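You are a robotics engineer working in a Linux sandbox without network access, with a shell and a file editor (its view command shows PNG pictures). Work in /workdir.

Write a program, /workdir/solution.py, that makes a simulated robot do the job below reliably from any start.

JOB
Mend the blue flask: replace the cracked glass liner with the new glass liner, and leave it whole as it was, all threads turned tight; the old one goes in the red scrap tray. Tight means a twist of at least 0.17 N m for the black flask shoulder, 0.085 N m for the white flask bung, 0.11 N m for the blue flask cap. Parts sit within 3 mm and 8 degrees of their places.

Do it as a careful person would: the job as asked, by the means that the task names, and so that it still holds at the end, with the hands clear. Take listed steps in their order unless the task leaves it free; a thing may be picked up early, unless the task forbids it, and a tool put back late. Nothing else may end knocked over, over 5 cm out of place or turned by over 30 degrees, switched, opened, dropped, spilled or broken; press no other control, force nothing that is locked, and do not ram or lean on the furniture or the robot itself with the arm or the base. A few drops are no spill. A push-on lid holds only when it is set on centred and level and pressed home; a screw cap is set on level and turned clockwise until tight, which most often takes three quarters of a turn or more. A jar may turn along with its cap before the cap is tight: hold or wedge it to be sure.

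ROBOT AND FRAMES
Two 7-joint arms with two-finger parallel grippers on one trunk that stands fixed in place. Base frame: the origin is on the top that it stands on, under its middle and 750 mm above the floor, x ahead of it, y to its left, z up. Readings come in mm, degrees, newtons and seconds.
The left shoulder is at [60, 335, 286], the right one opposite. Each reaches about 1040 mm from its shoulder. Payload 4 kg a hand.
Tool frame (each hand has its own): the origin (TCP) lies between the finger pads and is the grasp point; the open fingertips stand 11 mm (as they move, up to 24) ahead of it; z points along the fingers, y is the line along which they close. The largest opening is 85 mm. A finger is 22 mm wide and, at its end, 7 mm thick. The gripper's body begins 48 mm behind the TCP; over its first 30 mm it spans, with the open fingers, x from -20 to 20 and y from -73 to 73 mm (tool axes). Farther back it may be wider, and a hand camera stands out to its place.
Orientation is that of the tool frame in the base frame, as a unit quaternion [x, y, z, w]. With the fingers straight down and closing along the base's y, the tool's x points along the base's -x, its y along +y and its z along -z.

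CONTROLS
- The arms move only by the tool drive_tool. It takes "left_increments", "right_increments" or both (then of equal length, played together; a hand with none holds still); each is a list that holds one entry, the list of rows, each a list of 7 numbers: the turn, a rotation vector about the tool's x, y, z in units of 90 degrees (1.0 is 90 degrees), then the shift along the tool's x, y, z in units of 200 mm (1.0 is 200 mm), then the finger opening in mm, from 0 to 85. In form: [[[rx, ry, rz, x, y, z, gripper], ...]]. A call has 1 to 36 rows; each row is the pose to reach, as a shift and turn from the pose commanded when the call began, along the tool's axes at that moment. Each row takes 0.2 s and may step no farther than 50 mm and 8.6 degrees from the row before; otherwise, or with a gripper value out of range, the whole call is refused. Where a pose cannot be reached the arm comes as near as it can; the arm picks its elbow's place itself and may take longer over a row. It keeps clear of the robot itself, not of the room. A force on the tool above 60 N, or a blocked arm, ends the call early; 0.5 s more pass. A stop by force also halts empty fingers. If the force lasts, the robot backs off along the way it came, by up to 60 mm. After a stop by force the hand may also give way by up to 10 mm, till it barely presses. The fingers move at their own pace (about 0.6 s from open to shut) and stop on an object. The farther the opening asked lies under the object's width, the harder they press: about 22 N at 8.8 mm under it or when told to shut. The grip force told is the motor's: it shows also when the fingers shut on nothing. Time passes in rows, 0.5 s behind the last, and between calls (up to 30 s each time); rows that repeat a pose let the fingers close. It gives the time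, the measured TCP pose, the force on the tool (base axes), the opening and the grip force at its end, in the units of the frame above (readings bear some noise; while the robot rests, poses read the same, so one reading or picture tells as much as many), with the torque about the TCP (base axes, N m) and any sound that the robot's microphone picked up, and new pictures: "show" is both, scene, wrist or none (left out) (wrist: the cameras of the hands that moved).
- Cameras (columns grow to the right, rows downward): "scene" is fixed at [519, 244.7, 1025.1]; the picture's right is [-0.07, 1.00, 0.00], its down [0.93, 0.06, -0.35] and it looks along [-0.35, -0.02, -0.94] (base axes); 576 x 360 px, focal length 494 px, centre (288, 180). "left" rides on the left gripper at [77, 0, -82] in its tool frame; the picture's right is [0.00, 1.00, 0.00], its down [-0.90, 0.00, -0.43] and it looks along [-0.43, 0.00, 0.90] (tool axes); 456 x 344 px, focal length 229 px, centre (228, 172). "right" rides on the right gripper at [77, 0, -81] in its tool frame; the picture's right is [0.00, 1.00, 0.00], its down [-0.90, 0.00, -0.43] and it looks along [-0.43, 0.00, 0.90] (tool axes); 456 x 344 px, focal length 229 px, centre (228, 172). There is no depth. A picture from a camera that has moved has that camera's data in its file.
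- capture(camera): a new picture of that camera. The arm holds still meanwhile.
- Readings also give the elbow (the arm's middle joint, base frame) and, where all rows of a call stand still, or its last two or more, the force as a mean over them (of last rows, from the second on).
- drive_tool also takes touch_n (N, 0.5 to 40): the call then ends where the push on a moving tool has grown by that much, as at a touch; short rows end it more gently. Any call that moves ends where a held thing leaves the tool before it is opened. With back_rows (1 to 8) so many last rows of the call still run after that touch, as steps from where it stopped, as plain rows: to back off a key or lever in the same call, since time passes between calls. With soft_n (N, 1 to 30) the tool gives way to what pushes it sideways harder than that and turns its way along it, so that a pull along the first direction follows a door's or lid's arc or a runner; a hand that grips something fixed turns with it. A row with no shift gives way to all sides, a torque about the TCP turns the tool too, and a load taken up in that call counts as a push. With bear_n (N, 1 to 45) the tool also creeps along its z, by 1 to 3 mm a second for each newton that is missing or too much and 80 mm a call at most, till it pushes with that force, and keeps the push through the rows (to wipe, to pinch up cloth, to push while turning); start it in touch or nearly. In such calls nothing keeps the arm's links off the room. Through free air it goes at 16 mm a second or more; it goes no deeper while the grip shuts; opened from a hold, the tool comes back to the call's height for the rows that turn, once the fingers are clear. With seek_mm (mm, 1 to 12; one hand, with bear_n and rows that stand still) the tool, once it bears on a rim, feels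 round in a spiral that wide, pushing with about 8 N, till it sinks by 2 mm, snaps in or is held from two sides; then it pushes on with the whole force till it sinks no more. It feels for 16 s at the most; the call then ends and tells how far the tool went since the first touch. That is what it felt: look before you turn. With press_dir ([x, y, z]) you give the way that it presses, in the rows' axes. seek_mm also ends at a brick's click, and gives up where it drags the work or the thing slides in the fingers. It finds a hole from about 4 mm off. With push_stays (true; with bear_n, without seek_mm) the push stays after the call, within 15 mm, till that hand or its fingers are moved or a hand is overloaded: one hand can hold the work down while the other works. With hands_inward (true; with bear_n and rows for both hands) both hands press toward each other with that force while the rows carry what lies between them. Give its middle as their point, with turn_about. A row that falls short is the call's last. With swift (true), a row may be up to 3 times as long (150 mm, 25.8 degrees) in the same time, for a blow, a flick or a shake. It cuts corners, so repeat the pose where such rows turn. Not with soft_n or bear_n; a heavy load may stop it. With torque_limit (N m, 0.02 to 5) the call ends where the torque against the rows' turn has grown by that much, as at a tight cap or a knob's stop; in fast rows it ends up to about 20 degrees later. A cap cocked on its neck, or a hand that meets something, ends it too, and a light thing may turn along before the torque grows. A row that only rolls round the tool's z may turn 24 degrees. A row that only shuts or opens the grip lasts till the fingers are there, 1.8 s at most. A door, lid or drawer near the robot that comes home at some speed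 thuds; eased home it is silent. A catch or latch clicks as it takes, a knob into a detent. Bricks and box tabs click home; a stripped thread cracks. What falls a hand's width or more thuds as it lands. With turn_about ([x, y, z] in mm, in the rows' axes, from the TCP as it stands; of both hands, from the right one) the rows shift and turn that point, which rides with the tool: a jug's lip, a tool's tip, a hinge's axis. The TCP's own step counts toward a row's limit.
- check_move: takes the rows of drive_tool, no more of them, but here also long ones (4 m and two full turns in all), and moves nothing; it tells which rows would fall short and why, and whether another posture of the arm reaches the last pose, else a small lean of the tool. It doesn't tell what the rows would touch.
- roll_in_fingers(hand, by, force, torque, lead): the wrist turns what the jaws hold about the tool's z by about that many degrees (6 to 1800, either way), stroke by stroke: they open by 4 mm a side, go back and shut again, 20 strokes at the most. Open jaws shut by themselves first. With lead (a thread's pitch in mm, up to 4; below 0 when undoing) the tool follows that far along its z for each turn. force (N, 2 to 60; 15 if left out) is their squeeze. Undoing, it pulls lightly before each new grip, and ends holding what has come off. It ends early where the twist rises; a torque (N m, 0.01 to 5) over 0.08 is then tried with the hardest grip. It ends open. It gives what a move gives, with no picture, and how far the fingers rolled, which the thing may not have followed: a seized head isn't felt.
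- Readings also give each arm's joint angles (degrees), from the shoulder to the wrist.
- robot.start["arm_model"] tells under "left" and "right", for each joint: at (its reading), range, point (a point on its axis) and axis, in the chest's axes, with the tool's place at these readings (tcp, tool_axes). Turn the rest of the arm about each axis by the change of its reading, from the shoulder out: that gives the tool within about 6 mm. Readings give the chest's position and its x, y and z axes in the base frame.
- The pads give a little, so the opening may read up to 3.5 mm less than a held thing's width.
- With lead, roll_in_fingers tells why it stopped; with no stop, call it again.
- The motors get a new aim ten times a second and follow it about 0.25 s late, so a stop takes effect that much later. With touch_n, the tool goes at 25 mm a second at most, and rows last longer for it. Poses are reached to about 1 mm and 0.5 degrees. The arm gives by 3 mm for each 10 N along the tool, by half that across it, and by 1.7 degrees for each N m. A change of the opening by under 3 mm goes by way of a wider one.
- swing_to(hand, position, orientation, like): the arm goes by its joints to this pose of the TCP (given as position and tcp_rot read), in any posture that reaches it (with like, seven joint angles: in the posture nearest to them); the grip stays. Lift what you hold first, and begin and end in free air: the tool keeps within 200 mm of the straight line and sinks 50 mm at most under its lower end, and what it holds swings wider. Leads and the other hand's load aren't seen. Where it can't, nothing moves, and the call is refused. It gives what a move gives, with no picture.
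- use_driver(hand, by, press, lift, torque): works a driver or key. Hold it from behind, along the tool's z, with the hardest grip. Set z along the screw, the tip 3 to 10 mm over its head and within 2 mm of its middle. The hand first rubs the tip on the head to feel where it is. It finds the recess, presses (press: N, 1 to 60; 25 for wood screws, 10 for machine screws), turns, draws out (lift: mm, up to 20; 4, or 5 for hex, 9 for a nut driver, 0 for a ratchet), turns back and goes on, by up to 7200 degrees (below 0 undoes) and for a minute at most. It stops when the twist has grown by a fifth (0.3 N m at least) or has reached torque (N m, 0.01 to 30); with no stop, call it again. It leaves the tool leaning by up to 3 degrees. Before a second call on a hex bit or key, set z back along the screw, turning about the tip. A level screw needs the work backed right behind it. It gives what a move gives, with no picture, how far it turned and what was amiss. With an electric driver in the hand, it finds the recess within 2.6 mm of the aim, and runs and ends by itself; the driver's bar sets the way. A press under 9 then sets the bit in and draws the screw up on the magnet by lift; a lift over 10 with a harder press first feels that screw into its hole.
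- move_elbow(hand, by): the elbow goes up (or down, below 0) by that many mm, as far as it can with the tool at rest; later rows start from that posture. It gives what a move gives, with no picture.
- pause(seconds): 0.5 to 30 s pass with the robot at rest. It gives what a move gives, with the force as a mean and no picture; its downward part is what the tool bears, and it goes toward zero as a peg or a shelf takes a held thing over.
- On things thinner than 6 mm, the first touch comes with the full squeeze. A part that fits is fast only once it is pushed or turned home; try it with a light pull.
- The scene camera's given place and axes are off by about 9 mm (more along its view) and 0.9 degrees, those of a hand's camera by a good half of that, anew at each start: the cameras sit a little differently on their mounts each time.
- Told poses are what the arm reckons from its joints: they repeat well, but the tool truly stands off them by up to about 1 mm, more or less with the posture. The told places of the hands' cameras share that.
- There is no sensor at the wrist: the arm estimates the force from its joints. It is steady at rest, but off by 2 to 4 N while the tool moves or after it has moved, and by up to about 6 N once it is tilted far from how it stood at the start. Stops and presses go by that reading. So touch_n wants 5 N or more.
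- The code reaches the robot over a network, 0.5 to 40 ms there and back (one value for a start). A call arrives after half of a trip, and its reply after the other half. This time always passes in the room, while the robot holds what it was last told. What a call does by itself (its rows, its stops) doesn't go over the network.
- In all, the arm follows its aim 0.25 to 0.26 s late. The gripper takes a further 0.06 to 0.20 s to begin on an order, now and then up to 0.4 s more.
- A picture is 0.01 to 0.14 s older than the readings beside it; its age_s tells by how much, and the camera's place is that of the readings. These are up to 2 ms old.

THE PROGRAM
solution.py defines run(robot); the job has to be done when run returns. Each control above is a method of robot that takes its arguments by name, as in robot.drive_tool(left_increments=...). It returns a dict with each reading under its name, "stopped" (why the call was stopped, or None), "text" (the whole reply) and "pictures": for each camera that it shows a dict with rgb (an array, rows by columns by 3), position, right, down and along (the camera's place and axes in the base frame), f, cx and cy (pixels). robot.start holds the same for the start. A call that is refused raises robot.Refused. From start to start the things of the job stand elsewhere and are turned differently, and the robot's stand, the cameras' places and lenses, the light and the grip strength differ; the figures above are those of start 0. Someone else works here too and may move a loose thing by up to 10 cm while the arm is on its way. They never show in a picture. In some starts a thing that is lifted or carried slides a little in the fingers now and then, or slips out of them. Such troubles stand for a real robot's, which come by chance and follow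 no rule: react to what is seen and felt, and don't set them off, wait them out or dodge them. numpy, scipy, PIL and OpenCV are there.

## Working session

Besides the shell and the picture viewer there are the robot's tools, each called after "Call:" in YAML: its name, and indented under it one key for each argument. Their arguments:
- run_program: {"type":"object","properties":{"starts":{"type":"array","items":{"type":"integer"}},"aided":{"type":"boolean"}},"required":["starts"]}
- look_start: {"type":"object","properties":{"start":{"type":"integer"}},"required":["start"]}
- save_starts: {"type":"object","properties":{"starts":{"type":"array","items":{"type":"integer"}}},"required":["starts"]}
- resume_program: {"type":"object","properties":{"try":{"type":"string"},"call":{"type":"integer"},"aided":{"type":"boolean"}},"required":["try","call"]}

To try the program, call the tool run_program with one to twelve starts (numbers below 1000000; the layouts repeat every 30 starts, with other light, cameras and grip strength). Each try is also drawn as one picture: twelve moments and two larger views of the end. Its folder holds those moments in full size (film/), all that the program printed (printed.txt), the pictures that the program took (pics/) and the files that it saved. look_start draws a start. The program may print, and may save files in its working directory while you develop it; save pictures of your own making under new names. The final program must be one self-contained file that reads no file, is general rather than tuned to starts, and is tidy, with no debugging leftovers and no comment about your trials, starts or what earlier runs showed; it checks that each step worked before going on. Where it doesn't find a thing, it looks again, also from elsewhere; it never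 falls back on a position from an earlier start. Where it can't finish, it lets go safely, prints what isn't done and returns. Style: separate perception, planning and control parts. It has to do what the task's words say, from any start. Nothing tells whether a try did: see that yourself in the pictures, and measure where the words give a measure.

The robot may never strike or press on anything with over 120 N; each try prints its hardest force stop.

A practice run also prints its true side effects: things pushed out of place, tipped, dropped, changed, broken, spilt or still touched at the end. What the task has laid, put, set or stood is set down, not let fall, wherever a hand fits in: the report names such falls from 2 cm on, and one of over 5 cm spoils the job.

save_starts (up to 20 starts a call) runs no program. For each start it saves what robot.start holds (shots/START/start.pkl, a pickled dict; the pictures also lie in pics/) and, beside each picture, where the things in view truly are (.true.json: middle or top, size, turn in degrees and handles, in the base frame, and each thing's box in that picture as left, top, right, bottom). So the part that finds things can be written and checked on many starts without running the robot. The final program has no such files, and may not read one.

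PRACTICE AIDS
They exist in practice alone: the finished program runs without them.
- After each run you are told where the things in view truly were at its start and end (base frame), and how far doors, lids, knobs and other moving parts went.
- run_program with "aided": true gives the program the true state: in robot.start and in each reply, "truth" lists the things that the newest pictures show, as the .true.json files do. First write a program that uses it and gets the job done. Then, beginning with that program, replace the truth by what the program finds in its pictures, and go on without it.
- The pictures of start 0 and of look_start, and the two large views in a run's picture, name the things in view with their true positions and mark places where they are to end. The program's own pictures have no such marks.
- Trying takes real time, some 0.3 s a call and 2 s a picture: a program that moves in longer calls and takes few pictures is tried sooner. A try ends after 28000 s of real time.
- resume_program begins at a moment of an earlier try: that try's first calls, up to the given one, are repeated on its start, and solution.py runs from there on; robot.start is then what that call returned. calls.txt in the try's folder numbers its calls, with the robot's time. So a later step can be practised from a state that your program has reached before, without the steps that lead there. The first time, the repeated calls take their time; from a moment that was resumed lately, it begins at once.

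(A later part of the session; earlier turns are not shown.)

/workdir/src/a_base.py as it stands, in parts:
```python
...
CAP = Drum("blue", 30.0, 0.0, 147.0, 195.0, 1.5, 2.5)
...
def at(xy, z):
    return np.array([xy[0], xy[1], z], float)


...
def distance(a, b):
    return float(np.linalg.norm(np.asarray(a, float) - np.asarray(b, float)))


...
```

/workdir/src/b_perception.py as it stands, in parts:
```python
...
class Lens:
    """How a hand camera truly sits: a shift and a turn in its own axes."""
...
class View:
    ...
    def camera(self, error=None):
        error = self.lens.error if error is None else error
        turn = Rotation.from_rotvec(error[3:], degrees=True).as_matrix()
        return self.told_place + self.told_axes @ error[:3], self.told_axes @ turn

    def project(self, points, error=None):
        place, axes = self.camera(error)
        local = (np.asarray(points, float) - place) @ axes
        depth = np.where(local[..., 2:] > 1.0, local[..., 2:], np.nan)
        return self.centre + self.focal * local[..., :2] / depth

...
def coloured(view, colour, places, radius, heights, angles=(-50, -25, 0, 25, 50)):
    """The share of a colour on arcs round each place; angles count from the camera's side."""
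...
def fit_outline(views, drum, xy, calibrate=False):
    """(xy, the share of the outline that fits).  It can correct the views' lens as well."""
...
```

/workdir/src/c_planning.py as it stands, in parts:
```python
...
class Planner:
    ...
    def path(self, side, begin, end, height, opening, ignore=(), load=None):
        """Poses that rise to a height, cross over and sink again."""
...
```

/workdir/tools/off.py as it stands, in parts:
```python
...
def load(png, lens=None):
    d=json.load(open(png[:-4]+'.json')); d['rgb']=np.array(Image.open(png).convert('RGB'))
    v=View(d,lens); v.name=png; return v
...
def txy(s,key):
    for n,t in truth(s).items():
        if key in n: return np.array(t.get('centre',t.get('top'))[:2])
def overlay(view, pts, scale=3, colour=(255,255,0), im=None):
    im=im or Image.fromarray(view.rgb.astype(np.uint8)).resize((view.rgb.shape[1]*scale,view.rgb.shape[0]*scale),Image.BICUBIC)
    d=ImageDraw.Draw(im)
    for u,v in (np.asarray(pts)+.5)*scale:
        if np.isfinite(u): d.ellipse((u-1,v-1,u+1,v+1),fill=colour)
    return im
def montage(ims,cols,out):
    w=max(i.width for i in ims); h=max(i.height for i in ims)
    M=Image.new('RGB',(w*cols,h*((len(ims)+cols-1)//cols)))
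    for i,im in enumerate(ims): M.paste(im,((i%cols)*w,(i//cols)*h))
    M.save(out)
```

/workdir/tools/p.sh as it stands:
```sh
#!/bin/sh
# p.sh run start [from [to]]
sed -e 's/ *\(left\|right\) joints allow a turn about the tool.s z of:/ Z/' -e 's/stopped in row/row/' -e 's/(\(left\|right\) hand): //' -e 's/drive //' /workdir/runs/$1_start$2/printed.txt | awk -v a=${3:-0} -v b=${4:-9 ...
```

Call:
run_program:
  starts: [22,0,8]
  aided: true

```text
start 22: the program ran to its end; ended at 330 s after 168 calls; force stops 0; side effects: fl cup is still touched; picture: runs/034_start22/film.png
truly, at the start (base frame, mm): new glass liner middle [223.0, -239.0, 75.0], turned -40.0 degrees; black flask shoulder middle [175.0, -100.0, 146.0], turned -90.0 degrees; blue flask cap middle [175.0, -100.0, 171.0], turned -90.0 degrees; scrap tray top [215.0, 142.0, 4.0], turned -63.0 degrees; flask leaflet middle [481.0, -115.0, 133.0], turned -81.0 degrees; blue flask case middle [175.0, -100.0, 69.0], turned -90.0 degrees
truly, at the end (base frame, mm): new glass liner middle [223.0, -239.0, 75.0], turned -40.0 degrees; black flask shoulder middle [175.0, -102.0, 151.0], turned -106.0 degrees; blue flask cap middle [175.0, -102.0, 179.0], turned 173.0 degrees; scrap tray top [215.0, 142.0, 4.0], turned -63.0 degrees; blue flask case middle [176.0, -101.0, 69.0], turned -71.0 degrees; red scrap tray middle [215.0, 142.0, 18.0], turned -63.0 degrees; flask leaflet middle [481.0, -115.0, 133.0], turned -81.0 degrees
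F=[0.1, -0.3, 0.3] w=80.5  right joints allow a turn about the tool's z of: [30.0, -220.0]
#156 [312.2] drive r n=1  p=[175.8, -101.5, 164.7] yaw=-177 tilt=0.1 F=[-0.6, 0.1, -0.8] w=80.5  right joints allow a turn about the tool's z of: [30.0, -220.0]
#157 [313.8] drive r n=1  p=[176.0, -101.2, 165.0] yaw=-177 tilt=0.0 F=[-0.3, 0.6, -0.8] w=65.1  right joints allow a turn about the tool's z of: [30.0, -220.0]
#158 [317.4] drive r n=10 {'bear_n': 7.0} p=[175.9, -100.3, 166.0] yaw=-57 tilt=0.3 F=[-0.4, 1.6, 3.5] w=64.4  right joints allow a turn about the tool's z of: [170.0, -110.0]
#159 [318.9] drive r n=1  p=[175.9, -100.3, 165.9] yaw=-57 tilt=0.3 F=[0.2, 0.0, 0.0] w=80.0  right joints allow a turn about the tool's z of: [170.0, -110.0]
#160 [320.2] drive r n=3  p=[176.0, -101.1, 164.7] yaw=-117 tilt=0.3 F=[-0.5, -0.7, 0.4] w=80.0  right joints allow a turn about the tool's z of: [80.0, -160.0]
#161 [320.9] drive r n=1  p=[175.5, -101.2, 176.4] yaw=-117 tilt=0.4 F=[0.0, 0.2, 0.0] w=80.0  right joints allow a turn about the tool's z of: [80.0, -170.0]
#162 [322.5] drive r n=1  p=[175.3, -101.0, 176.6] yaw=-117 tilt=0.4 F=[0.4, -0.1, 0.2] w=60.0  right joints allow a turn about the tool's z of: [80.0, -170.0]
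#163 [323.2] drive r n=1  p=[175.3, -101.0, 176.6] yaw=-117 tilt=0.4 F=[0.4, -0.2, 0.2] w=60.0  right joints allow a turn about the tool's z of: [80.0, -170.0]
#164 [324.7] drive r n=5  p=[175.1, -101.7, 198.4] yaw=-117 tilt=0.4 F=[0.7, 0.9, -4.3] w=60.0  right joints allow a turn about the tool's z of: [80.0, -240.0]
#165 look right new:[223,-239,75]y-40t0 shoulder:[175,-102,173]y-106t0 cap:[175,-102,201]y173t0 case:[175,-102,91]y-72t0 tray:[215,142,18]y-63t0 label:[205,430,75]y-90t0 feeder:[246,430,38]y-90t0
#166 [327.3] drive r n=10 {'touch_n': 7.0} p=[175.2, -100.6, 176.9] yaw=-117 tilt=0.4 F=[0.3, -1.0, -2.0] w=60.0 STOP stopped in row 10 (right hand): the force on the tool changed by as much as was asked; the right joints allow a turn about the tool's z of: [80.0, -170.0]
#167 [328.2] drive r n=2  p=[175.2, -102.2, 180.6] yaw=-116 tilt=0.1 F=[-0.7, 0.9, -3.8] w=60.0  right joints allow a turn about the tool's z of: [80.0, -170.0]
#168 [329.6] drive r n=6 {'touch_n': 7.0} p=[175.0, -101.6, 176.9] yaw=-116 tilt=0.2 F=[0.0, -0.2, -2.3] w=60.0 STOP stopped in row 5 (right hand): the force on the tool changed by as much as was asked; the  right joints allow a turn about the tool's z of: [80.0, -170.0]
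FAILED take the top off the top does not come off

start 0: the program ran to its end; ended at 397 s after 240 calls; force stops 0; side effects: fl cup is still touched; picture: runs/034_start0/film.png
truly, at the start (base frame, mm): new glass liner middle [202.0, 464.0, 75.0], turned -29.0 degrees; black flask shoulder middle [175.0, 350.0, 146.0], turned 90.0 degrees; blue flask cap middle [175.0, 350.0, 171.0], turned 90.0 degrees; scrap tray top [153.0, 47.0, 4.0], turned 103.0 degrees
truly, at the end (base frame, mm): new glass liner middle [202.0, 464.0, 75.0], turned -29.0 degrees; black flask shoulder middle [176.0, 349.0, 151.0], turned 1.0 degrees; blue flask cap middle [176.0, 349.0, 180.0], turned -18.0 degrees; scrap tray top [153.0, 47.0, 4.0], turned 103.0 degrees; blue flask case middle [176.0, 349.0, 69.0], turned 10.0 degrees; flask leaflet middle [-133.0, 287.0, 133.0], turned 79.0 degrees; red scrap tray middle [153.0, 47.0, 18.0], turned 103.0 degrees
truly, parts that move: brown mailer right outer wall turns from 90 (shut) to 0 (open) degrees: 0 at the start, 0 to 0 on the way, 0 at the end; brown mailer right inner wall turns from 90 (shut) to 0 (open) degrees: 0 at the start, 0 to 0 on the way, 0 at the end
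0.0, -90.0]
#227 [378.7] drive r n=1  p=[174.9, 348.7, 165.0] yaw=-215 tilt=0.5 F=[0.1, 0.1, -1.3] w=67.5  right joints allow a turn about the tool's z of: [10.0, -100.0]
#228 [381.5] drive r n=8 {'bear_n': 7.0} p=[175.0, 350.0, 165.0] yaw=-125 tilt=0.0 F=[-0.1, 0.0, 7.8] w=67.5  right joints allow a turn about the tool's z of: [100.0, -10.0]
#229 [383.4] drive r n=1  p=[174.9, 350.0, 165.1] yaw=-125 tilt=0.1 F=[-0.3, 0.4, -1.8] w=80.1  right joints allow a turn about the tool's z of: [100.0, -10.0]
#230 [384.7] drive r n=3  p=[174.8, 349.0, 157.4] yaw=-170 tilt=0.2 F=[-0.6, 1.4, -1.7] w=80.4  right joints allow a turn about the tool's z of: [50.0, -50.0]
#231 [385.4] drive r n=1  p=[175.0, 348.7, 171.1] yaw=-170 tilt=0.2 F=[0.3, 0.3, -1.9] w=80.1  right joints allow a turn about the tool's z of: [60.0, -50.0]
#232 [386.1] drive r n=1  p=[174.8, 348.7, 171.2] yaw=-170 tilt=0.2 F=[0.2, 0.1, -1.5] w=80.1  right joints allow a turn about the tool's z of: [60.0, -50.0]
#233 [387.1] drive r n=2  p=[175.4, 348.8, 177.6] yaw=-170 tilt=0.2 F=[0.5, 0.6, -2.0] w=80.1  right joints allow a turn about the tool's z of: [60.0, -60.0]
#234 [388.7] drive r n=1  p=[175.2, 349.1, 177.6] yaw=-170 tilt=0.2 F=[0.3, 1.1, -1.8] w=59.7  right joints allow a turn about the tool's z of: [60.0, -70.0]
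#235 [389.4] drive r n=1  p=[175.2, 349.0, 177.6] yaw=-170 tilt=0.2 F=[0.3, 1.1, -1.8] w=59.7  right joints allow a turn about the tool's z of: [60.0, -70.0]
#236 [390.9] drive r n=5  p=[175.5, 348.8, 199.2] yaw=-170 tilt=0.2 F=[0.1, 1.1, -4.3] w=59.7  right joints allow a turn about the tool's z of: [60.0, -70.0]
#237 look right new:[202,464,75]y-29t0 shoulder:[176,349,173]y1t0 cap:[176,349,202]y-18t0 case:[176,349,91]y10t0 tray:[153,47,18]y103t0
#238 [393.8] drive r n=10 {'touch_n': 7.0} p=[174.6, 349.2, 177.1] yaw=-170 tilt=0.3 F=[-0.8, -0.2, -3.0] w=59.7 STOP stopped in row 10 (right hand): the force on the tool changed by as much as was asked; the right joints allow a turn about the tool's z of: [60.0, -70.0]
#239 [394.7] drive r n=2  p=[174.9, 349.0, 181.2] yaw=-170 tilt=0.1 F=[-0.9, 0.5, -4.5] w=59.7  right joints allow a turn about the tool's z of: [60.0, -70.0]
#240 [396.5] drive r n=6 {'touch_n': 7.0} p=[175.2, 349.1, 177.2] yaw=-170 tilt=0.3 F=[-0.9, -0.5, -2.2] w=59.7 STOP stopped in row 6 (right hand): the force on the tool changed by as much as was asked; the  right joints allow a turn about the tool's z of: [60.0, -70.0]
FAILED take the top off the top does not come off

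start 8: the program ran to its end; ended at 269 s after 145 calls; force stops 0; side effects: fl cup is still touched; picture: runs/034_start8/film.png
truly, at the start (base frame, mm): new glass liner middle [58.0, 685.0, 75.0], turned 60.0 degrees; black flask shoulder middle [175.0, 650.0, 146.0], turned 90.0 degrees; blue flask cap middle [175.0, 650.0, 171.0], turned 90.0 degrees; scrap tray top [270.0, 355.0, 4.0], turned 115.0 degrees; address label middle [144.0, 120.0, 75.0], turned 90.0 degrees; brown mailer right inner wall middle [233.0, -19.0, 2.0], turned to 0.0 degrees (shut 90.0, open 0.0); brown mailer right front ear middle [329.0, -107.0, 2.0], turned to -0.0 degrees (shut 90.0, open 0.0); brown mailer right wall top middle [233.0, -57.0, 2.0], turned to 0.0 degrees (shut 90.0, open 0.0); brown mailer right outer wall middle [233.0, -96.0, 2.0], turned to 0.0 degrees (shut 90.0, open 0.0); label feeder middle [104.0, 120.0, 38.0], turned 90.0 degrees; blue flask case middle [175.0, 650.0, 69.0], turned 90.0 degrees; brown mailer front wall middle [330.0, -230.0, 2.0], turned to 0.0 degrees (shut 90.0, open 0.0); flask leaflet middle [-104.0, 533.0, 133.0], turned 89.0 degrees; brown mailer right back ear middle [137.0, -107.0, 2.0], turned to 0.0 degrees (shut 90.0, open 0.0); brown mailer middle [233.0, -230.0, 2.0], turned 90.0 degrees
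truly, at the end (base frame, mm): new glass liner middle [58.0, 685.0, 75.0], turned 60.0 degrees; black flask shoulder middle [176.0, 651.0, 151.0], turned -36.0 degrees; blue flask cap middle [176.0, 651.0, 180.0], turned -12.0 degrees; scrap tray top [270.0, 355.0, 4.0], turned 115.0 degrees; blue flask case middle [176.0, 650.0, 69.0], turned 7.0 degrees; flask leaflet middle [-104.0, 533.0, 133.0], turned 89.0 degrees; red scrap tray middle [270.0, 355.0, 18.0], turned 115.0 degrees; red stopper box middle [215.0, -570.0, 14.0], turned 174.0 degrees
truly, parts that move: brown mailer right inner wall turns from 90 (shut) to 0 (open) degrees: 0 at the start, 0 to 0 on the way, 0 at the end; brown mailer right front ear turns from 90 (shut) to 0 (open) degrees: -0 at the start, -0 to -0 on the way, -0 at the end; brown mailer right wall top turns from 90 (shut) to 0 (open) degrees: 0 at the start, 0 to 0 on the way, 0 at the end; brown mailer right outer wall turns from 90 (shut) to 0 (open) degrees: 0 at the start, 0 to 0 on the way, 0 at the end; brown mailer front wall turns from 90 (shut) to 0 (open) degrees: 0 at the start, 0 to 0 on the way, 0 at the end; brown mailer right back ear turns from 90 (shut) to 0 (open) degrees: 0 at the start, 0 to 0 on the way, 0 at the end; brown mailer left outer wall turns from 90 (shut) to 0 (open) degrees: 0 at the start, 0 to 0 on the way, 0 at the end; brown mailer left front ear turns from 90 (shut) to 0 (open) degrees: -0 at the start, -0 to -0 on the way, -0 at the end
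l n=6  p=[175.9, 649.6, 161.6] yaw=-170 tilt=0.3 F=[-1.5, 2.7, 1.7] w=80.0  left joints allow a turn about the tool's z of: [200.0, -230.0]
#133 [251.5] drive l n=1  p=[176.0, 649.9, 164.0] yaw=-170 tilt=0.3 F=[-1.5, 1.2, 0.4] w=80.0  left joints allow a turn about the tool's z of: [200.0, -230.0]
#134 [252.9] drive l n=1  p=[176.0, 649.9, 164.1] yaw=-170 tilt=0.3 F=[-1.6, 0.6, 1.2] w=68.5  left joints allow a turn about the tool's z of: [200.0, -230.0]
#135 [256.5] drive l n=10 {'bear_n': 7.0} p=[176.2, 650.0, 164.2] yaw=-50 tilt=0.3 F=[-1.6, -0.2, 9.2] w=68.5  left joints allow a turn about the tool's z of: [320.0, -110.0]
#136 [257.9] drive l n=1  p=[176.0, 650.0, 164.2] yaw=-50 tilt=0.3 F=[-0.8, 0.1, 0.3] w=80.8  left joints allow a turn about the tool's z of: [320.0, -110.0]
#137 [259.1] drive l n=3  p=[175.6, 648.9, 162.0] yaw=-110 tilt=0.3 F=[-1.3, 1.3, 0.6] w=80.8  left joints allow a turn about the tool's z of: [260.0, -170.0]
#138 [259.9] drive l n=1  p=[176.0, 649.3, 177.3] yaw=-110 tilt=0.4 F=[-0.6, 1.0, -1.4] w=80.8  left joints allow a turn about the tool's z of: [260.0, -160.0]
#139 [261.5] drive l n=1  p=[176.0, 649.3, 177.1] yaw=-110 tilt=0.4 F=[-0.6, 1.4, -1.1] w=59.6  left joints allow a turn about the tool's z of: [260.0, -160.0]
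#140 [262.2] drive l n=1  p=[176.0, 649.3, 177.1] yaw=-110 tilt=0.4 F=[-0.5, 1.4, -1.3] w=59.6  left joints allow a turn about the tool's z of: [260.0, -160.0]
#141 [263.7] drive l n=5  p=[175.8, 648.9, 198.7] yaw=-110 tilt=0.4 F=[-1.4, 1.6, -0.7] w=59.6  left joints allow a turn about the tool's z of: [250.0, -160.0]
#142 look left new:[58,685,75]y60t0 shoulder:[175,650,151]y-36t0 cap:[176,650,202]y-12t0 case:[175,650,69]y7t0 tray:[270,355,18]y115t0 box:[215,-570,14]y174t0
#143 [266.2] drive l n=10 {'touch_n': 7.0} p=[175.7, 649.5, 177.0] yaw=-110 tilt=0.4 F=[-1.5, 0.9, 2.7] w=59.6 STOP stopped in row 10 (left hand): the force on the tool changed by as much as was asked; the  left joints allow a turn about the tool's z of: [260.0, -160.0]
#144 [267.1] drive l n=2  p=[175.3, 649.5, 180.1] yaw=-110 tilt=0.3 F=[-2.6, 2.0, -3.7] w=59.6  left joints allow a turn about the tool's z of: [260.0, -160.0]
#145 [268.6] drive l n=6 {'touch_n': 7.0} p=[176.0, 649.7, 177.0] yaw=-110 tilt=0.2 F=[-1.7, 0.6, 0.9] w=59.6 STOP stopped in row 5 (left hand): the force on the tool changed by as much as was asked; the c left joints allow a turn about the tool's z of: [260.0, -170.0]
FAILED take the top off the top does not come off
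```

```bash
cd /workdir; tools/p.sh 034 22 35 90 | cut -c1-190; tools/p.sh 034 8 20 72 | grep -v "n=1  p" | cut -c1-190
```

```text
#35 [114.5] r n=24  p=[175.0, -101.5, 235.0] yaw=-176 tilt=0.2 F=[0.1, -0.3, -0.7] w=80.5 Z [110.0, -230.0]
#36 [115.2] r n=1  p=[175.5, -102.1, 214.8] yaw=-176 tilt=0.1 F=[0.5, -0.4, 0.5] w=80.0 Z [110.0, -230.0]
#37 [117.6] r n=9 {'touch_n': 7.0} p=[175.0, -101.7, 171.8] yaw=-176 tilt=0.2 F=[0.0, -0.1, 1.2] w=80.0 Z [120.0, -240.0]
#38 [118.3] r n=1  p=[175.1, -101.5, 172.2] yaw=-176 tilt=0.2 F=[-0.1, 0.4, 0.9] w=80.0 Z [120.0, -240.0]
#39 [119.0] r n=1  p=[175.1, -101.5, 172.1] yaw=-176 tilt=0.2 F=[-0.3, 0.2, 1.0] w=80.0 Z [120.0, -240.0]
#40 [120.6] r n=1  p=[175.1, -101.3, 172.3] yaw=-176 tilt=0.1 F=[-0.3, 0.2, 1.4] w=60.0 Z [120.0, -240.0]
#41 [122.5] r n=7 {'bear_n': 40.0} p=[176.3, -99.8, 165.1] yaw=-176 tilt=0.4 F=[-3.8, -3.7, 39.7] w=60.0 Z [120.0, -330.0]
#42 [125.3] r n=8 {'bear_n': 40.0} p=[176.3, -98.8, 165.6] yaw=-87 tilt=0.6 F=[-3.0, -2.8, 38.2] w=60.0 Z [210.0, -240.0]
#43 [127.2] r n=7 {'bear_n': 3.0} p=[175.9, -100.2, 166.5] yaw=-87 tilt=0.2 F=[-0.9, 1.1, 4.0] w=60.0 Z [210.0, -240.0]
#44 [128.6] r n=1  p=[175.8, -100.4, 166.5] yaw=-87 tilt=0.2 F=[-0.5, -0.5, -0.2] w=80.0 Z [210.0, -240.0]
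#45 [130.5] r n=5  p=[175.0, -101.7, 165.0] yaw=-177 tilt=0.2 F=[0.4, -1.4, 0.5] w=80.0 Z [180.0, -230.0]
#46 [131.2] r n=1  p=[175.2, -101.2, 160.0] yaw=-177 tilt=0.2 F=[-0.4, -0.5, 0.8] w=80.0 Z [180.0, -230.0]
#47 [132.8] r n=1  p=[175.3, -101.3, 160.4] yaw=-177 tilt=0.2 F=[-1.1, 1.1, 0.3] w=63.2 Z [180.0, -230.0]
#48 [136.4] r n=10 {'bear_n': 7.0} p=[175.6, -101.4, 161.4] yaw=-57 tilt=0.1 F=[-0.8, -0.2, 6.0] w=62.8 Z [300.0, -110.0]
#49 [138.0] r n=1  p=[175.5, -101.6, 161.4] yaw=-57 tilt=0.1 F=[-0.4, 0.2, -0.1] w=80.0 Z [300.0, -110.0]
#50 [140.1] r n=6  p=[175.3, -101.2, 159.2] yaw=-177 tilt=0.2 F=[-0.4, 0.9, 0.3] w=80.0 Z [80.0, -230.0]
#51 [140.8] r n=1  p=[175.5, -101.8, 160.9] yaw=-177 tilt=0.1 F=[-1.2, 0.6, -0.5] w=80.0 Z [80.0, -230.0]
#52 [142.4] r n=1  p=[175.8, -101.3, 161.2] yaw=-177 tilt=0.2 F=[-1.5, 0.5, -0.8] w=63.2 Z [80.0, -230.0]
#53 [146.0] r n=10 {'bear_n': 7.0} p=[175.5, -100.8, 162.4] yaw=-57 tilt=0.1 F=[1.1, -0.2, 8.8] w=62.8 Z [220.0, -110.0]
#54 [147.5] r n=1  p=[175.4, -100.9, 162.4] yaw=-57 tilt=0.1 F=[0.4, -0.7, -0.4] w=80.0 Z [230.0, -110.0]
#55 [149.5] r n=6  p=[175.3, -101.0, 159.6] yaw=-177 tilt=0.4 F=[0.1, -0.2, -0.8] w=80.0 Z [40.0, -230.0]
#56 [150.2] r n=1  p=[175.1, -101.5, 162.2] yaw=-177 tilt=0.3 F=[-0.1, -0.9, -1.7] w=80.0 Z [40.0, -230.0]
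#57 [151.9] r n=1  p=[174.9, -101.5, 162.3] yaw=-177 tilt=0.3 F=[-1.3, 0.2, 0.1] w=63.7 Z [40.0, -230.0]
#58 [155.5] r n=10 {'bear_n': 7.0} p=[176.0, -100.8, 163.3] yaw=-57 tilt=0.3 F=[-0.7, -2.5, 9.7] w=63.7 Z [180.0, -110.0]
#59 [157.0] r n=1  p=[175.9, -100.9, 163.3] yaw=-57 tilt=0.3 F=[-0.7, -0.3, -0.9] w=80.0 Z [180.0, -110.0]
#60 [159.0] r n=6  p=[175.5, -101.5, 161.1] yaw=-177 tilt=0.4 F=[0.4, -0.2, -0.6] w=80.0 Z [40.0, -230.0]
#61 [159.7] r n=1  p=[175.8, -101.5, 164.1] yaw=-177 tilt=0.4 F=[0.5, -2.0, -1.3] w=80.0 Z [40.0, -230.0]
#62 [161.3] r n=1  p=[175.6, -101.4, 164.3] yaw=-177 tilt=0.3 F=[0.0, 0.9, 0.3] w=62.3 Z [40.0, -230.0]
#63 [165.1] r n=10 {'bear_n': 7.0} p=[175.1, -100.8, 164.8] yaw=-57 tilt=0.1 F=[-1.5, 0.2, 6.1] w=62.3 Z [170.0, -110.0]
#64 [166.6] r n=1  p=[174.9, -101.1, 164.8] yaw=-57 tilt=0.1 F=[-0.9, -0.4, 0.6] w=80.5 Z [180.0, -110.0]
#65 [168.6] r n=6  p=[175.9, -101.6, 162.3] yaw=-177 tilt=0.3 F=[-0.1, 1.2, 0.2] w=80.5 Z [30.0, -230.0]
#66 [169.3] r n=1  p=[175.8, -101.9, 164.0] yaw=-177 tilt=0.2 F=[-1.0, -0.5, -0.2] w=80.5 Z [30.0, -230.0]
#67 [170.9] r n=1  p=[175.9, -101.5, 164.2] yaw=-177 tilt=0.1 F=[-1.1, 0.7, 0.2] w=62.3 Z [30.0, -230.0]
#68 [174.5] r n=10 {'bear_n': 7.0} p=[175.4, -101.0, 164.4] yaw=-57 tilt=0.3 F=[-1.8, 1.9, 6.4] w=62.3 Z [170.0, -110.0]
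#69 [176.0] r n=1  p=[175.3, -101.0, 164.4] yaw=-57 tilt=0.3 F=[-0.1, 0.3, 0.6] w=80.7 Z [180.0, -110.0]
#70 [177.3] r n=3  p=[175.4, -101.4, 162.4] yaw=-117 tilt=0.3 F=[0.0, -0.7, -0.8] w=80.7 Z [80.0, -160.0]
#71 [178.0] r n=1  p=[175.5, -101.6, 176.6] yaw=-117 tilt=0.4 F=[-0.9, -0.4, -1.4] w=80.7 Z [80.0, -170.0]
#72 [179.6] r n=1  p=[175.4, -101.7, 176.5] yaw=-117 tilt=0.2 F=[-0.3, -0.1, -0.4] w=59.6 Z [80.0, -170.0]
#73 [180.3] r n=1  p=[175.4, -101.7, 176.5] yaw=-117 tilt=0.2 F=[-0.2, 0.1, -0.2] w=59.6 Z [80.0, -170.0]
#74 [181.8] r n=5  p=[175.4, -102.4, 199.0] yaw=-116 tilt=0.2 F=[-0.6, -0.5, -1.7] w=59.6 Z [80.0, -230.0]
#75 look right new:[223,-239,75]y-40t0 shoulder:[176,-102,173]y-121t0 cap:[176,-102,198]y-121t0 cracked:[175,-101,91]y-84t0 case:[175,-101,69]y-84t0 tray:[215,142,18]y-63t0 label:[205,430,75
#76 [184.2] r n=10 {'touch_n': 7.0} p=[175.3, -101.3, 176.6] yaw=-117 tilt=0.2 F=[-0.9, -0.7, 0.7] w=59.6 STOP row 9 the force on the tool changed by as much as was asked; the Z [80.0, -170.
#77 [185.1] r n=2  p=[175.1, -101.7, 179.8] yaw=-117 tilt=0.2 F=[0.5, 0.3, -2.8] w=59.6 Z [80.0, -170.0]
#78 [186.6] r n=6 {'touch_n': 7.0} p=[175.3, -101.2, 176.8] yaw=-117 tilt=0.4 F=[-1.1, -1.0, -0.4] w=59.6 STOP row 5 the force on the tool changed by as much as was asked; the Z [80.0, -170.
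#79 [187.7] r n=1  p=[174.8, -101.8, 176.7] yaw=-117 tilt=0.2 F=[-0.2, 0.0, -0.8] w=80.0 Z [80.0, -170.0]
#80 [188.9] r n=3  p=[175.8, -102.0, 177.0] yaw=-177 tilt=0.3 F=[0.1, -0.4, -0.5] w=80.0 Z [20.0, -230.0]
#81 [189.7] r n=1  p=[174.4, -102.4, 171.9] yaw=-177 tilt=0.2 F=[-1.1, 0.0, -0.8] w=79.6 Z [20.0, -230.0]
#82 [190.4] r n=1  p=[174.5, -102.3, 172.2] yaw=-177 tilt=0.2 F=[-0.8, -0.6, -0.9] w=79.6 Z [20.0, -230.0]
#83 [192.0] r n=1  p=[174.6, -101.9, 172.3] yaw=-177 tilt=0.3 F=[-1.1, -0.2, 0.4] w=58.9 Z [20.0, -230.0]
#84 [193.9] r n=7 {'bear_n': 40.0} p=[176.4, -100.7, 169.9] yaw=-177 tilt=0.3 F=[-7.9, -1.3, 41.5] w=58.9 Z [10.0, -220.0]
#85 [196.7] r n=8 {'bear_n': 40.0} p=[176.4, -100.0, 169.6] yaw=-88 tilt=0.2 F=[-6.8, -1.9, 38.3] w=59.1 Z [110.0, -130.0]
#86 [198.6] r n=7 {'bear_n': 3.0} p=[175.5, -101.4, 170.0] yaw=-87 tilt=0.3 F=[-1.0, 1.9, 3.2] w=59.1 Z [120.0, -140.0]
#87 [199.7] r n=1  p=[175.0, -102.5, 168.5] yaw=-87 tilt=0.3 F=[-1.5, 0.5, 0.1] w=80.5 Z [120.0, -140.0]
#88 [201.3] r n=5  p=[175.3, -102.5, 168.7] yaw=-177 tilt=0.4 F=[-0.7, 0.0, -0.4] w=80.5 Z [20.0, -230.0]
#89 [202.0] r n=1  p=[175.2, -102.5, 159.9] yaw=-177 tilt=0.3 F=[-0.8, -0.1, 0.1] w=80.5 Z [20.0, -220.0]
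#90 [202.7] r n=1  p=[174.5, -102.8, 160.1] yaw=-177 tilt=0.3 F=[-1.0, -0.5, -0.8] w=80.5 Z [20.0, -220.0]
#20 [58.2] l n=9 {'touch_n': 7.0} p=[175.7, 649.8, 172.2] yaw=-170 tilt=0.2 F=[-1.9, 1.6, 2.7] w=80.4 Z [200.0, -320.0]
#24 [63.2] l n=7 {'bear_n': 40.0} p=[176.3, 651.3, 164.9] yaw=-170 tilt=0.3 F=[-2.2, -3.9, 39.9] w=58.8 Z [200.0, -320.0]
#25 [66.0] l n=8 {'bear_n': 40.0} p=[175.8, 652.5, 165.7] yaw=-80 tilt=0.5 F=[-5.2, -3.5, 39.7] w=58.8 Z [290.0, -230.0]
#26 [67.9] l n=7 {'bear_n': 3.0} p=[175.5, 650.5, 166.5] yaw=-80 tilt=0.1 F=[-1.2, 3.0, 4.9] w=58.8 Z [290.0, -230.0]
#28 [70.7] l n=5  p=[175.9, 649.3, 166.3] yaw=-170 tilt=0.2 F=[-1.3, 0.1, 0.3] w=80.4 Z [200.0, -240.0]
#31 [76.6] l n=10 {'bear_n': 7.0} p=[176.1, 649.8, 161.8] yaw=-50 tilt=0.2 F=[-2.8, 1.6, 7.9] w=62.8 Z [320.0, -200.0]
#33 [80.1] l n=6  p=[175.3, 650.0, 158.7] yaw=-170 tilt=0.5 F=[-1.2, 2.9, 0.4] w=80.4 Z [200.0, -230.0]
#36 [86.0] l n=10 {'bear_n': 7.0} p=[175.6, 649.7, 162.4] yaw=-50 tilt=0.3 F=[-1.0, -1.1, 7.0] w=62.4 Z [320.0, -110.0]
#38 [89.5] l n=6  p=[176.4, 649.4, 159.9] yaw=-170 tilt=0.3 F=[-1.4, 2.7, 0.6] w=80.0 Z [200.0, -230.0]
#41 [95.2] l n=10 {'bear_n': 7.0} p=[176.6, 649.4, 163.5] yaw=-50 tilt=0.3 F=[-0.9, -1.5, 6.0] w=62.4 Z [320.0, -110.0]
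#43 [99.0] l n=6  p=[176.1, 649.5, 160.9] yaw=-170 tilt=0.3 F=[-0.9, 0.7, 2.0] w=80.8 Z [200.0, -230.0]
#46 [104.9] l n=10 {'bear_n': 7.0} p=[176.4, 649.6, 163.7] yaw=-50 tilt=0.3 F=[0.2, 1.7, 8.0] w=64.0 Z [320.0, -110.0]
#48 [108.6] l n=6  p=[175.8, 649.8, 161.3] yaw=-170 tilt=0.4 F=[-0.2, 0.3, 0.9] w=80.4 Z [200.0, -230.0]
#51 [114.5] l n=10 {'bear_n': 7.0} p=[176.5, 649.7, 164.4] yaw=-50 tilt=0.2 F=[-0.4, 1.8, 9.4] w=62.4 Z [320.0, -110.0]
#53 [117.6] l n=3  p=[175.3, 649.3, 161.5] yaw=-110 tilt=0.3 F=[-2.3, 0.5, 0.7] w=80.8 Z [260.0, -170.0]
#57 [121.9] l n=5  p=[175.7, 649.2, 199.6] yaw=-110 tilt=0.1 F=[-1.2, 1.8, -2.5] w=58.8 Z [250.0, -160.0]
#58 look left new:[58,685,75]y60t0 shoulder:[175,650,173]y59t0 cap:[175,650,198]y59t0 case:[176,650,69]y104t0 tray:[270,355,18]y115t0 box:[215,-570,14]y174t0
#59 [124.3] l n=10 {'touch_n': 7.0} p=[175.8, 649.1, 177.2] yaw=-110 tilt=0.1 F=[-0.5, 1.7, 3.6] w=58.8 STOP row 9 the force on the tool changed by as much as was asked; the c Z [260.0, -170
#60 [125.2] l n=2  p=[175.4, 650.1, 181.2] yaw=-110 tilt=0.1 F=[-0.5, -0.2, -1.1] w=58.8 Z [260.0, -160.0]
#61 [126.7] l n=6 {'touch_n': 7.0} p=[175.6, 650.1, 177.3] yaw=-110 tilt=0.1 F=[-0.9, 0.6, 2.1] w=58.8 STOP row 5 the force on the tool changed by as much as was asked; the c Z [260.0, -160.
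#63 [129.4] l n=3  p=[175.6, 650.2, 177.1] yaw=-170 tilt=0.0 F=[-1.7, 1.0, 1.1] w=80.4 Z [200.0, -220.0]
#66 [133.7] l n=7 {'bear_n': 40.0} p=[176.1, 650.4, 167.8] yaw=-170 tilt=0.2 F=[-5.2, -1.2, 37.9] w=60.9 Z [200.0, -320.0]
#67 [136.5] l n=8 {'bear_n': 40.0} p=[176.4, 651.2, 162.9] yaw=-80 tilt=0.8 F=[-4.8, 1.1, 40.2] w=64.0 Z [290.0, -230.0]
#68 [138.4] l n=7 {'bear_n': 3.0} p=[175.7, 649.6, 163.2] yaw=-80 tilt=0.4 F=[-0.2, 2.7, 3.4] w=64.0 Z [290.0, -140.0]
#70 [141.4] l n=5  p=[175.4, 649.3, 162.9] yaw=-170 tilt=0.2 F=[-0.2, 2.2, 1.1] w=80.4 Z [200.0, -230.0]
```

```bash
cd /workdir && tools/p.sh 034 0 36 110 | grep -v "n=1  p" | cut -c1-190; cat src/f_job.py | sed -n 1,150p
```

```text
#38 [106.0] r n=7 {'bear_n': 40.0} p=[175.2, 350.2, 165.9] yaw=-215 tilt=0.9 F=[0.4, -5.9, 35.7] w=58.8 Z [10.0, -100.0]
#39 [108.8] r n=8 {'bear_n': 40.0} p=[175.8, 351.8, 166.4] yaw=-125 tilt=1.5 F=[-2.6, -7.4, 41.1] w=58.8 Z [100.0, -10.0]
#40 [110.8] r n=7 {'bear_n': 3.0} p=[175.2, 349.8, 167.2] yaw=-125 tilt=0.5 F=[-0.3, 2.9, 3.3] w=58.8 Z [100.0, -10.0]
#42 [113.7] r n=5  p=[174.5, 348.6, 163.5] yaw=-215 tilt=0.3 F=[0.2, 0.5, -1.3] w=80.4 Z [10.0, -90.0]
#45 [116.1] r n=2  p=[174.7, 348.6, 159.9] yaw=-215 tilt=0.3 F=[0.2, 0.3, -2.3] w=80.4 Z [10.0, -90.0]
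#47 [120.6] r n=8 {'bear_n': 7.0} p=[175.6, 349.9, 161.2] yaw=-124 tilt=0.3 F=[-1.1, 1.9, 8.3] w=63.6 Z [100.0, -10.0]
#49 [124.2] r n=5  p=[174.9, 348.8, 153.7] yaw=-215 tilt=0.3 F=[-1.5, 0.4, -1.4] w=80.4 Z [10.0, -90.0]
#52 [126.6] r n=2  p=[174.0, 348.7, 160.8] yaw=-215 tilt=0.3 F=[-0.2, 0.7, -1.0] w=80.4 Z [10.0, -90.0]
#53 [127.5] r n=2  p=[175.5, 348.9, 161.7] yaw=-215 tilt=0.2 F=[0.1, 0.1, -1.6] w=80.4 Z [10.0, -90.0]
#55 [132.0] r n=8 {'bear_n': 7.0} p=[174.7, 351.1, 162.7] yaw=-125 tilt=0.5 F=[-0.7, 1.5, 7.4] w=63.3 Z [100.0, -10.0]
#57 [135.4] r n=5  p=[175.6, 349.3, 155.2] yaw=-215 tilt=0.2 F=[-0.6, 0.5, -2.3] w=80.7 Z [10.0, -90.0]
#60 [137.8] r n=2  p=[175.5, 349.0, 162.3] yaw=-215 tilt=0.2 F=[-0.9, 0.7, -2.0] w=80.7 Z [10.0, -90.0]
#62 [142.3] r n=8 {'bear_n': 7.0} p=[174.7, 350.7, 163.1] yaw=-125 tilt=0.6 F=[0.0, 3.0, 7.2] w=63.6 Z [100.0, -10.0]
#64 [145.9] r n=5  p=[174.9, 349.0, 156.2] yaw=-215 tilt=0.3 F=[0.1, -0.1, -1.5] w=80.1 Z [10.0, -90.0]
#67 [148.2] r n=2  p=[174.6, 348.8, 162.8] yaw=-215 tilt=0.1 F=[-0.3, -1.2, -1.5] w=80.1 Z [10.0, -90.0]
#69 [152.5] r n=8 {'bear_n': 7.0} p=[174.6, 350.1, 163.8] yaw=-125 tilt=0.3 F=[0.7, 1.7, 5.4] w=62.7 Z [100.0, -10.0]
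#71 [155.9] r n=5  p=[174.8, 348.4, 156.0] yaw=-215 tilt=0.2 F=[-0.2, 0.5, -1.1] w=80.4 Z [10.0, -90.0]
#74 [158.3] r n=2  p=[175.3, 348.6, 163.3] yaw=-215 tilt=0.2 F=[-0.2, 1.3, -1.2] w=80.4 Z [10.0, -90.0]
#76 [162.8] r n=8 {'bear_n': 7.0} p=[174.7, 350.6, 164.5] yaw=-125 tilt=0.3 F=[0.0, 2.6, 8.2] w=63.6 Z [100.0, -10.0]
#78 [166.4] r n=5  p=[175.8, 348.3, 155.8] yaw=-215 tilt=0.2 F=[-0.7, 0.9, -1.5] w=80.1 Z [10.0, -90.0]
#81 [168.8] r n=2  p=[174.5, 348.9, 164.5] yaw=-214 tilt=0.2 F=[0.3, 0.3, -1.4] w=80.1 Z [10.0, -90.0]
#83 [173.4] r n=8 {'bear_n': 7.0} p=[174.3, 350.1, 164.9] yaw=-124 tilt=0.3 F=[0.0, 0.5, 8.0] w=62.7 Z [100.0, -10.0]
#85 [176.9] r n=5  p=[174.7, 349.2, 157.8] yaw=-214 tilt=0.3 F=[-0.2, 1.0, 0.1] w=80.1 Z [10.0, -90.0]
#88 [179.2] r n=2  p=[175.1, 349.1, 164.7] yaw=-215 tilt=0.3 F=[-0.2, 0.4, -0.1] w=80.1 Z [10.0, -90.0]
#90 [183.7] r n=8 {'bear_n': 7.0} p=[174.6, 350.0, 164.6] yaw=-125 tilt=0.3 F=[-0.1, 1.4, 7.1] w=62.7 Z [100.0, -10.0]
#92 [186.4] r n=3  p=[174.8, 348.6, 157.8] yaw=-170 tilt=0.2 F=[-0.2, 1.3, -0.8] w=80.4 Z [50.0, -50.0]
#95 [188.7] r n=2  p=[174.4, 349.0, 176.7] yaw=-170 tilt=0.3 F=[0.4, 0.0, -1.2] w=80.4 Z [60.0, -60.0]
#98 [192.4] r n=5  p=[174.4, 349.5, 198.5] yaw=-170 tilt=0.3 F=[-1.1, 0.1, -1.1] w=58.8 Z [60.0, -50.0]
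#99 look right new:[202,464,75]y-29t0 shoulder:[174,349,172]y88t0 cap:[174,349,197]y88t0 case:[174,350,69]y99t0 tray:[153,47,18]y103t0
#100 [195.3] r n=10 {'touch_n': 7.0} p=[174.4, 349.5, 177.1] yaw=-170 tilt=0.3 F=[0.0, 1.3, -1.2] w=58.8 STOP row 10 the force on the tool changed by as much as was asked; the Z [60.0, -60.0
#101 [196.3] r n=2  p=[174.9, 348.2, 180.1] yaw=-170 tilt=0.5 F=[0.1, 0.7, -4.1] w=58.8 Z [60.0, -70.0]
#102 [198.2] r n=6 {'touch_n': 7.0} p=[175.8, 348.7, 177.1] yaw=-170 tilt=0.5 F=[0.4, 1.4, -2.7] w=58.8 STOP row 6 the force on the tool changed by as much as was asked; the Z [60.0, -60.0]
#104 [200.5] r n=3  p=[174.8, 348.6, 177.5] yaw=-215 tilt=0.5 F=[-0.2, 0.0, -0.5] w=80.4 Z [10.0, -100.0]
#107 [202.9] r n=2  p=[174.8, 348.5, 171.0] yaw=-215 tilt=0.3 F=[0.4, 0.8, -0.4] w=80.1 Z [10.0, -100.0]
#108 [203.8] r n=2  p=[175.3, 349.3, 172.6] yaw=-215 tilt=0.4 F=[0.2, 1.5, -1.0] w=80.1 Z [10.0, -100.0]
#110 [207.3] r n=7 {'bear_n': 40.0} p=[175.3, 350.4, 170.5] yaw=-214 tilt=0.6 F=[-0.5, -5.7, 37.8] w=58.8 Z [10.0, -100.0]


# ----------------------------------------------------------------------------
# The job
# ----------------------------------------------------------------------------

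THREAD_TURN, THREAD_RISE = 540.0, 5.0
# Fingers that shut on the cap at this height can then bear on the shoulder's ledge.
# A hard push there keeps the case from turning along in its holder.
CAP_GRIP, HARD_PUSH, LIGHT_PUSH = TOP.seat + TOP.hang, 40.0, 7.0
SHOULDER_GRIP = 159.5
TIGHT_TWIST = 0.28


class Job:
    """The steps of the repair."""

    def __init__(self, robot):
        self.link = Link(robot)
        self.planner = Planner(robot.start)
        self.scout = Scout(self.link, self.planner)
        self.turner = self.tight_height = None

    def steps(self):
        return [("find the things", self.prepare),
                ("take the top off", self.remove_top),
                ("take the upper rings off", self.remove_seals),
                ("take the buffer ring off", self.remove_buffer),
                ("put the cracked liner in the scrap tray", self.scrap_old_liner),
                ("put the new liner in", self.insert_new_liner),
                ("put the buffer ring back", self.refit_buffer),
                ("put the upper rings back", self.refit_seals),
                ("put the top back", self.refit_top),
                ("screw the top tight", self.tighten_top)]

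    def prepare(self):
        self.scout.survey()
        self.turner = self.planner.turner(self.at_flask(TOP, SHOULDER_GRIP, CAP_GRIP + THREAD_RISE))
        for load in (TOP, SEALS, BUFFER):
            self.scout.find_parking(self.turner, load)

    # -- moves that the steps share

    def at_flask(self, load, *heights):
        return Stand(self.planner.place_of(FLASK), heights, load.opening, (FLASK,))

    def on_bench(self, load, name):
        return Stand(self.planner.place_of(name), (load.hang, load.hang + 90.0), load.opening, (name,))

    def flask_reaches(self, top):
        self.planner.things[FLASK] = flask_posts(self.planner.place_of(FLASK), top)

    def on_axis(self, hand, z):
        return hand.pose._replace(point=at(self.scout.flask_axis[hand.side], z))

    def over_flask(self, hand, load, lean=0.0, yaw=None):
        """Bring a hand over the flask's axis."""
        height = height_to_carry(hand.load)
        if yaw is None:
            yaw = self.planner.yaw_at(hand.side, self.at_flask(load, load.seat + load.hang - 5.0, 215.0), lean)
        hand.travel(Pose(self.on_axis(hand, height).point, yaw, lean), height)

    def reach_down(self, hand, z):
        """Sink the open fingers along the flask's axis."""
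        hand.go(self.on_axis(hand, 215.0))
        if hand.lower(z, 5.0) is not None:
            raise Failure("the fingers do not pass over the flask")
        hand.settle(0.7)

    def set_down(self, hand, load, name, floor=0.0):
        """Stand a load on the place that is kept for it."""
        stand, lean, z = self.on_bench(load, name), hand.pose.lean, load.hang + floor
        yaw = self.planner.yaw_at(hand.side, stand, lean)
        hand.travel(Pose(at(stand.xy, z + 50.0), yaw, lean), height_to_carry(load), (name,))
        hand.lower(z - 5.0, 4.0, z)
        hand.grip(load.opening)
        hand.rise(CRUISE)

    def hover(self, hand, load, lean):
        """Bring the open fingers right over a load; tells whether it is where it was."""
        stand = self.on_bench(load, load.name)
        xy, yaw = stand.xy, self.planner.yaw_at(hand.side, stand, lean)
        hand.grip(load.opening)
        hand.travel(Pose(at(xy, CRUISE), yaw, lean), CRUISE)
        for reach in (14.0, 8.0):
            xy = locate_load(hand.look(), load, xy, reach)
            if xy is None:
                hand.rise(CRUISE)
                return False
            hand.go(Pose(at(xy, height_of(load) + 45.0), yaw, lean))
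        self.planner.things[load.name] = posts_of(load, xy)
        return True

    def fetch(self, load):
        """Pick a load up from the bench and bring it over the flask; gives the hand."""
        sides = sorted(self.scout.flask_axis, key=lambda side: side != self.turner)
        for _ in range(6):
            side, lean = self.planner.carrier(sides, load, self.on_bench(load, load.name), self.at_flask(
                load, load.seat + load.hang, CASE.top + load.hang + 15.0))
            hand = self.scout.hand(side)
            if not self.hover(hand, load, lean):
                self.scout.find_again(hand, load)
                continue
            if hand.lower(load.hang, 5.0) is None and hand.take(load):
                hand.rise(load.hang + 30.0, 10.0)
                del self.planner.things[load.name]
                self.over_flask(hand, load, lean)
                return hand
            hand.grip(load.opening)
            hand.rise(CRUISE)
        raise Failure(f"{load.name} cannot be gripped")

    # -- the thread

    def stroke(self):
        return self.planner.stroke(self.turner, self.at_flask(TOP, SHOULDER_GRIP, CAP_GRIP + THREAD_RISE))

    def regrip(self, hand, yaw, z):
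        """Take the top anew, at another yaw and height."""
        hand.let_go(TOP.opening)
        hand.roll(yaw)
        hand.go(self.on_axis(hand, z)._replace(yaw=yaw))
        hand.grip(SHUT)

    def bear_on_ledge(self, hand, yaw):
        """Hold the cap and push on the shoulder's ledge; gives the height of the TCP there."""
        self.regrip(hand, yaw, CAP_GRIP)
        hand.bear(HARD_PUSH)
        return hand.point[2]

    def unscrew(self, hand):
        low, high = self.stroke()
        height = self.bear_on_ledge(hand, low)
        self.tight_height = self.tight_height or height
        turned = min(high - low, 90.0)
        hand.twist(turned, HARD_PUSH)
        while turned < THREAD_TURN + 140.0:
            self.regrip(hand, low, SHOULDER_GRIP + THREAD_RISE * min(turned / THREAD_TURN, 1.0))
            hand.twist(high - low, LIGHT_PUSH)
            turned += high - low

    # -- taking apart

    def remove_top(self):
        hand = self.scout.hand(self.turner)
        hand.grip(TOP.opening)
        self.over_flask(hand, TOP, yaw=self.stroke()[0])
        self.reach_down(hand, CAP_GRIP)
        loose = CAP_GRIP + THREAD_RISE
        for _ in range(3):
```

```bash
cd /workdir && ls runs/034_start22/pics/*.png runs/034_start0/pics/*.png runs/034_start8/pics/*.png | tr '\n' ' ' | sed 's/runs.034_start//g'; cat > tools/t_lift.py <<'E'
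import sys; sys.path.insert(0,'/workdir/tools')
from off import *
def calibrated(run, side):
    s=int(run.split('start')[1]); F=txy(s,'flask cap'); lens=Lens()
    fs=[f for f in sorted(glob.glob(f'{run}/pics/*_{side}.png')) if '000_' not in f]
    vs=[load(f,lens) for f in fs]
    xy,_=fit_outline(vs[:3],CAP,F,True); xy,_=fit_outline(vs[:6],CAP,xy,True)
    return xy, vs
if __name__=='__main__':
  ims=[]
  for run,side in (('runs/034_start22','right'),('runs/034_start0','right'),('runs/034_start8','left')):
    xy,vs=calibrated(run,side)
    for v in vs[6:]:
        print(v.name,[round(float(coloured(v,'blue',xy,30,(z,),(-25,0,25))),2) for z in range(90,150,5)])
        pts=np.array([v.project(at(xy+30*(v.camera()[0][:2]-xy)/distance(v.camera()[0][:2],xy),z)) for z in (100,110,120,130,140)])
        ims.append(overlay(v,pts,4).crop((600,250,1224,850)))
  montage(ims,3,'/workdir/view/a.png')
E
python tools/t_lift.py
```

```text
0/pics/000_left.png 0/pics/000_right.png 0/pics/000_scene.png 0/pics/006_scene.png 0/pics/010_left.png 0/pics/013_left.png 0/pics/016_left.png 0/pics/019_left.png 0/pics/022_left.png 0/pics/025_left.png 0/pics/030_right.png 0/pics/032_right.png 0/pics/035_right.png 0/pics/037_right.png 0/pics/040_right.png 0/pics/042_right.png 0/pics/124_right.png 0/pics/204_right.png 0/pics/275_right.png 22/pics/000_left.png 22/pics/000_right.png 22/pics/000_scene.png 22/pics/007_scene.png 22/pics/010_right.png 22/pics/013_right.png 22/pics/016_right.png 22/pics/018_right.png 22/pics/021_right.png 22/pics/024_right.png 22/pics/030_left.png 22/pics/033_left.png 22/pics/036_left.png 22/pics/038_left.png 22/pics/041_left.png 22/pics/044_left.png 22/pics/097_right.png 22/pics/149_right.png 22/pics/198_right.png 8/pics/000_left.png 8/pics/000_right.png 8/pics/000_scene.png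 8/pics/006_scene.png 8/pics/009_left.png 8/pics/012_left.png 8/pics/015_left.png 8/pics/017_left.png 8/pics/020_left.png 8/pics/023_left.png 8/pics/076_left.png 8/pics/126_left.png 8/pics/174_left.png runs/034_start22/pics/097_right.png [0.0, 0.0, 0.0, 0.0, 0.0, 0.01, 0.01, 0.85, 1.0, 1.0, 0.89, 0.0]
runs/034_start22/pics/149_right.png [0.0, 0.0, 0.0, 0.0, 0.02, 0.04, 0.06, 0.1, 0.13, 0.23, 0.21, 0.03]
runs/034_start22/pics/198_right.png [0.0, 0.0, 0.0, 0.0, 0.01, 0.03, 0.08, 0.1, 0.13, 0.17, 0.28, 0.26]
runs/034_start0/pics/124_right.png [0.0, 0.0, 0.0, 0.0, 0.0, 0.0, 0.02, 0.83, 0.93, 1.0, 1.0, 0.19]
runs/034_start0/pics/204_right.png [0.0, 0.0, 0.0, 0.0, 0.01, 0.02, 0.06, 0.08, 0.09, 0.15, 0.17, 0.06]
runs/034_start0/pics/275_right.png [0.0, 0.0, 0.0, 0.0, 0.0, 0.03, 0.04, 0.07, 0.11, 0.13, 0.01, 0.0]
runs/034_start8/pics/076_left.png [0.0, 0.0, 0.0, 0.0, 0.0, 0.09, 0.65, 0.83, 0.87, 1.0, 0.33, 0.0]
runs/034_start8/pics/126_left.png [0.0, 0.0, 0.0, 0.0, 0.0, 0.0, 0.0, 0.0, 0.01, 0.06, 0.01, 0.0]
runs/034_start8/pics/174_left.png [0.0, 0.0, 0.0, 0.0, 0.0, 0.0, 0.0, 0.0, 0.0, 0.0, 0.0, 0.0]
```

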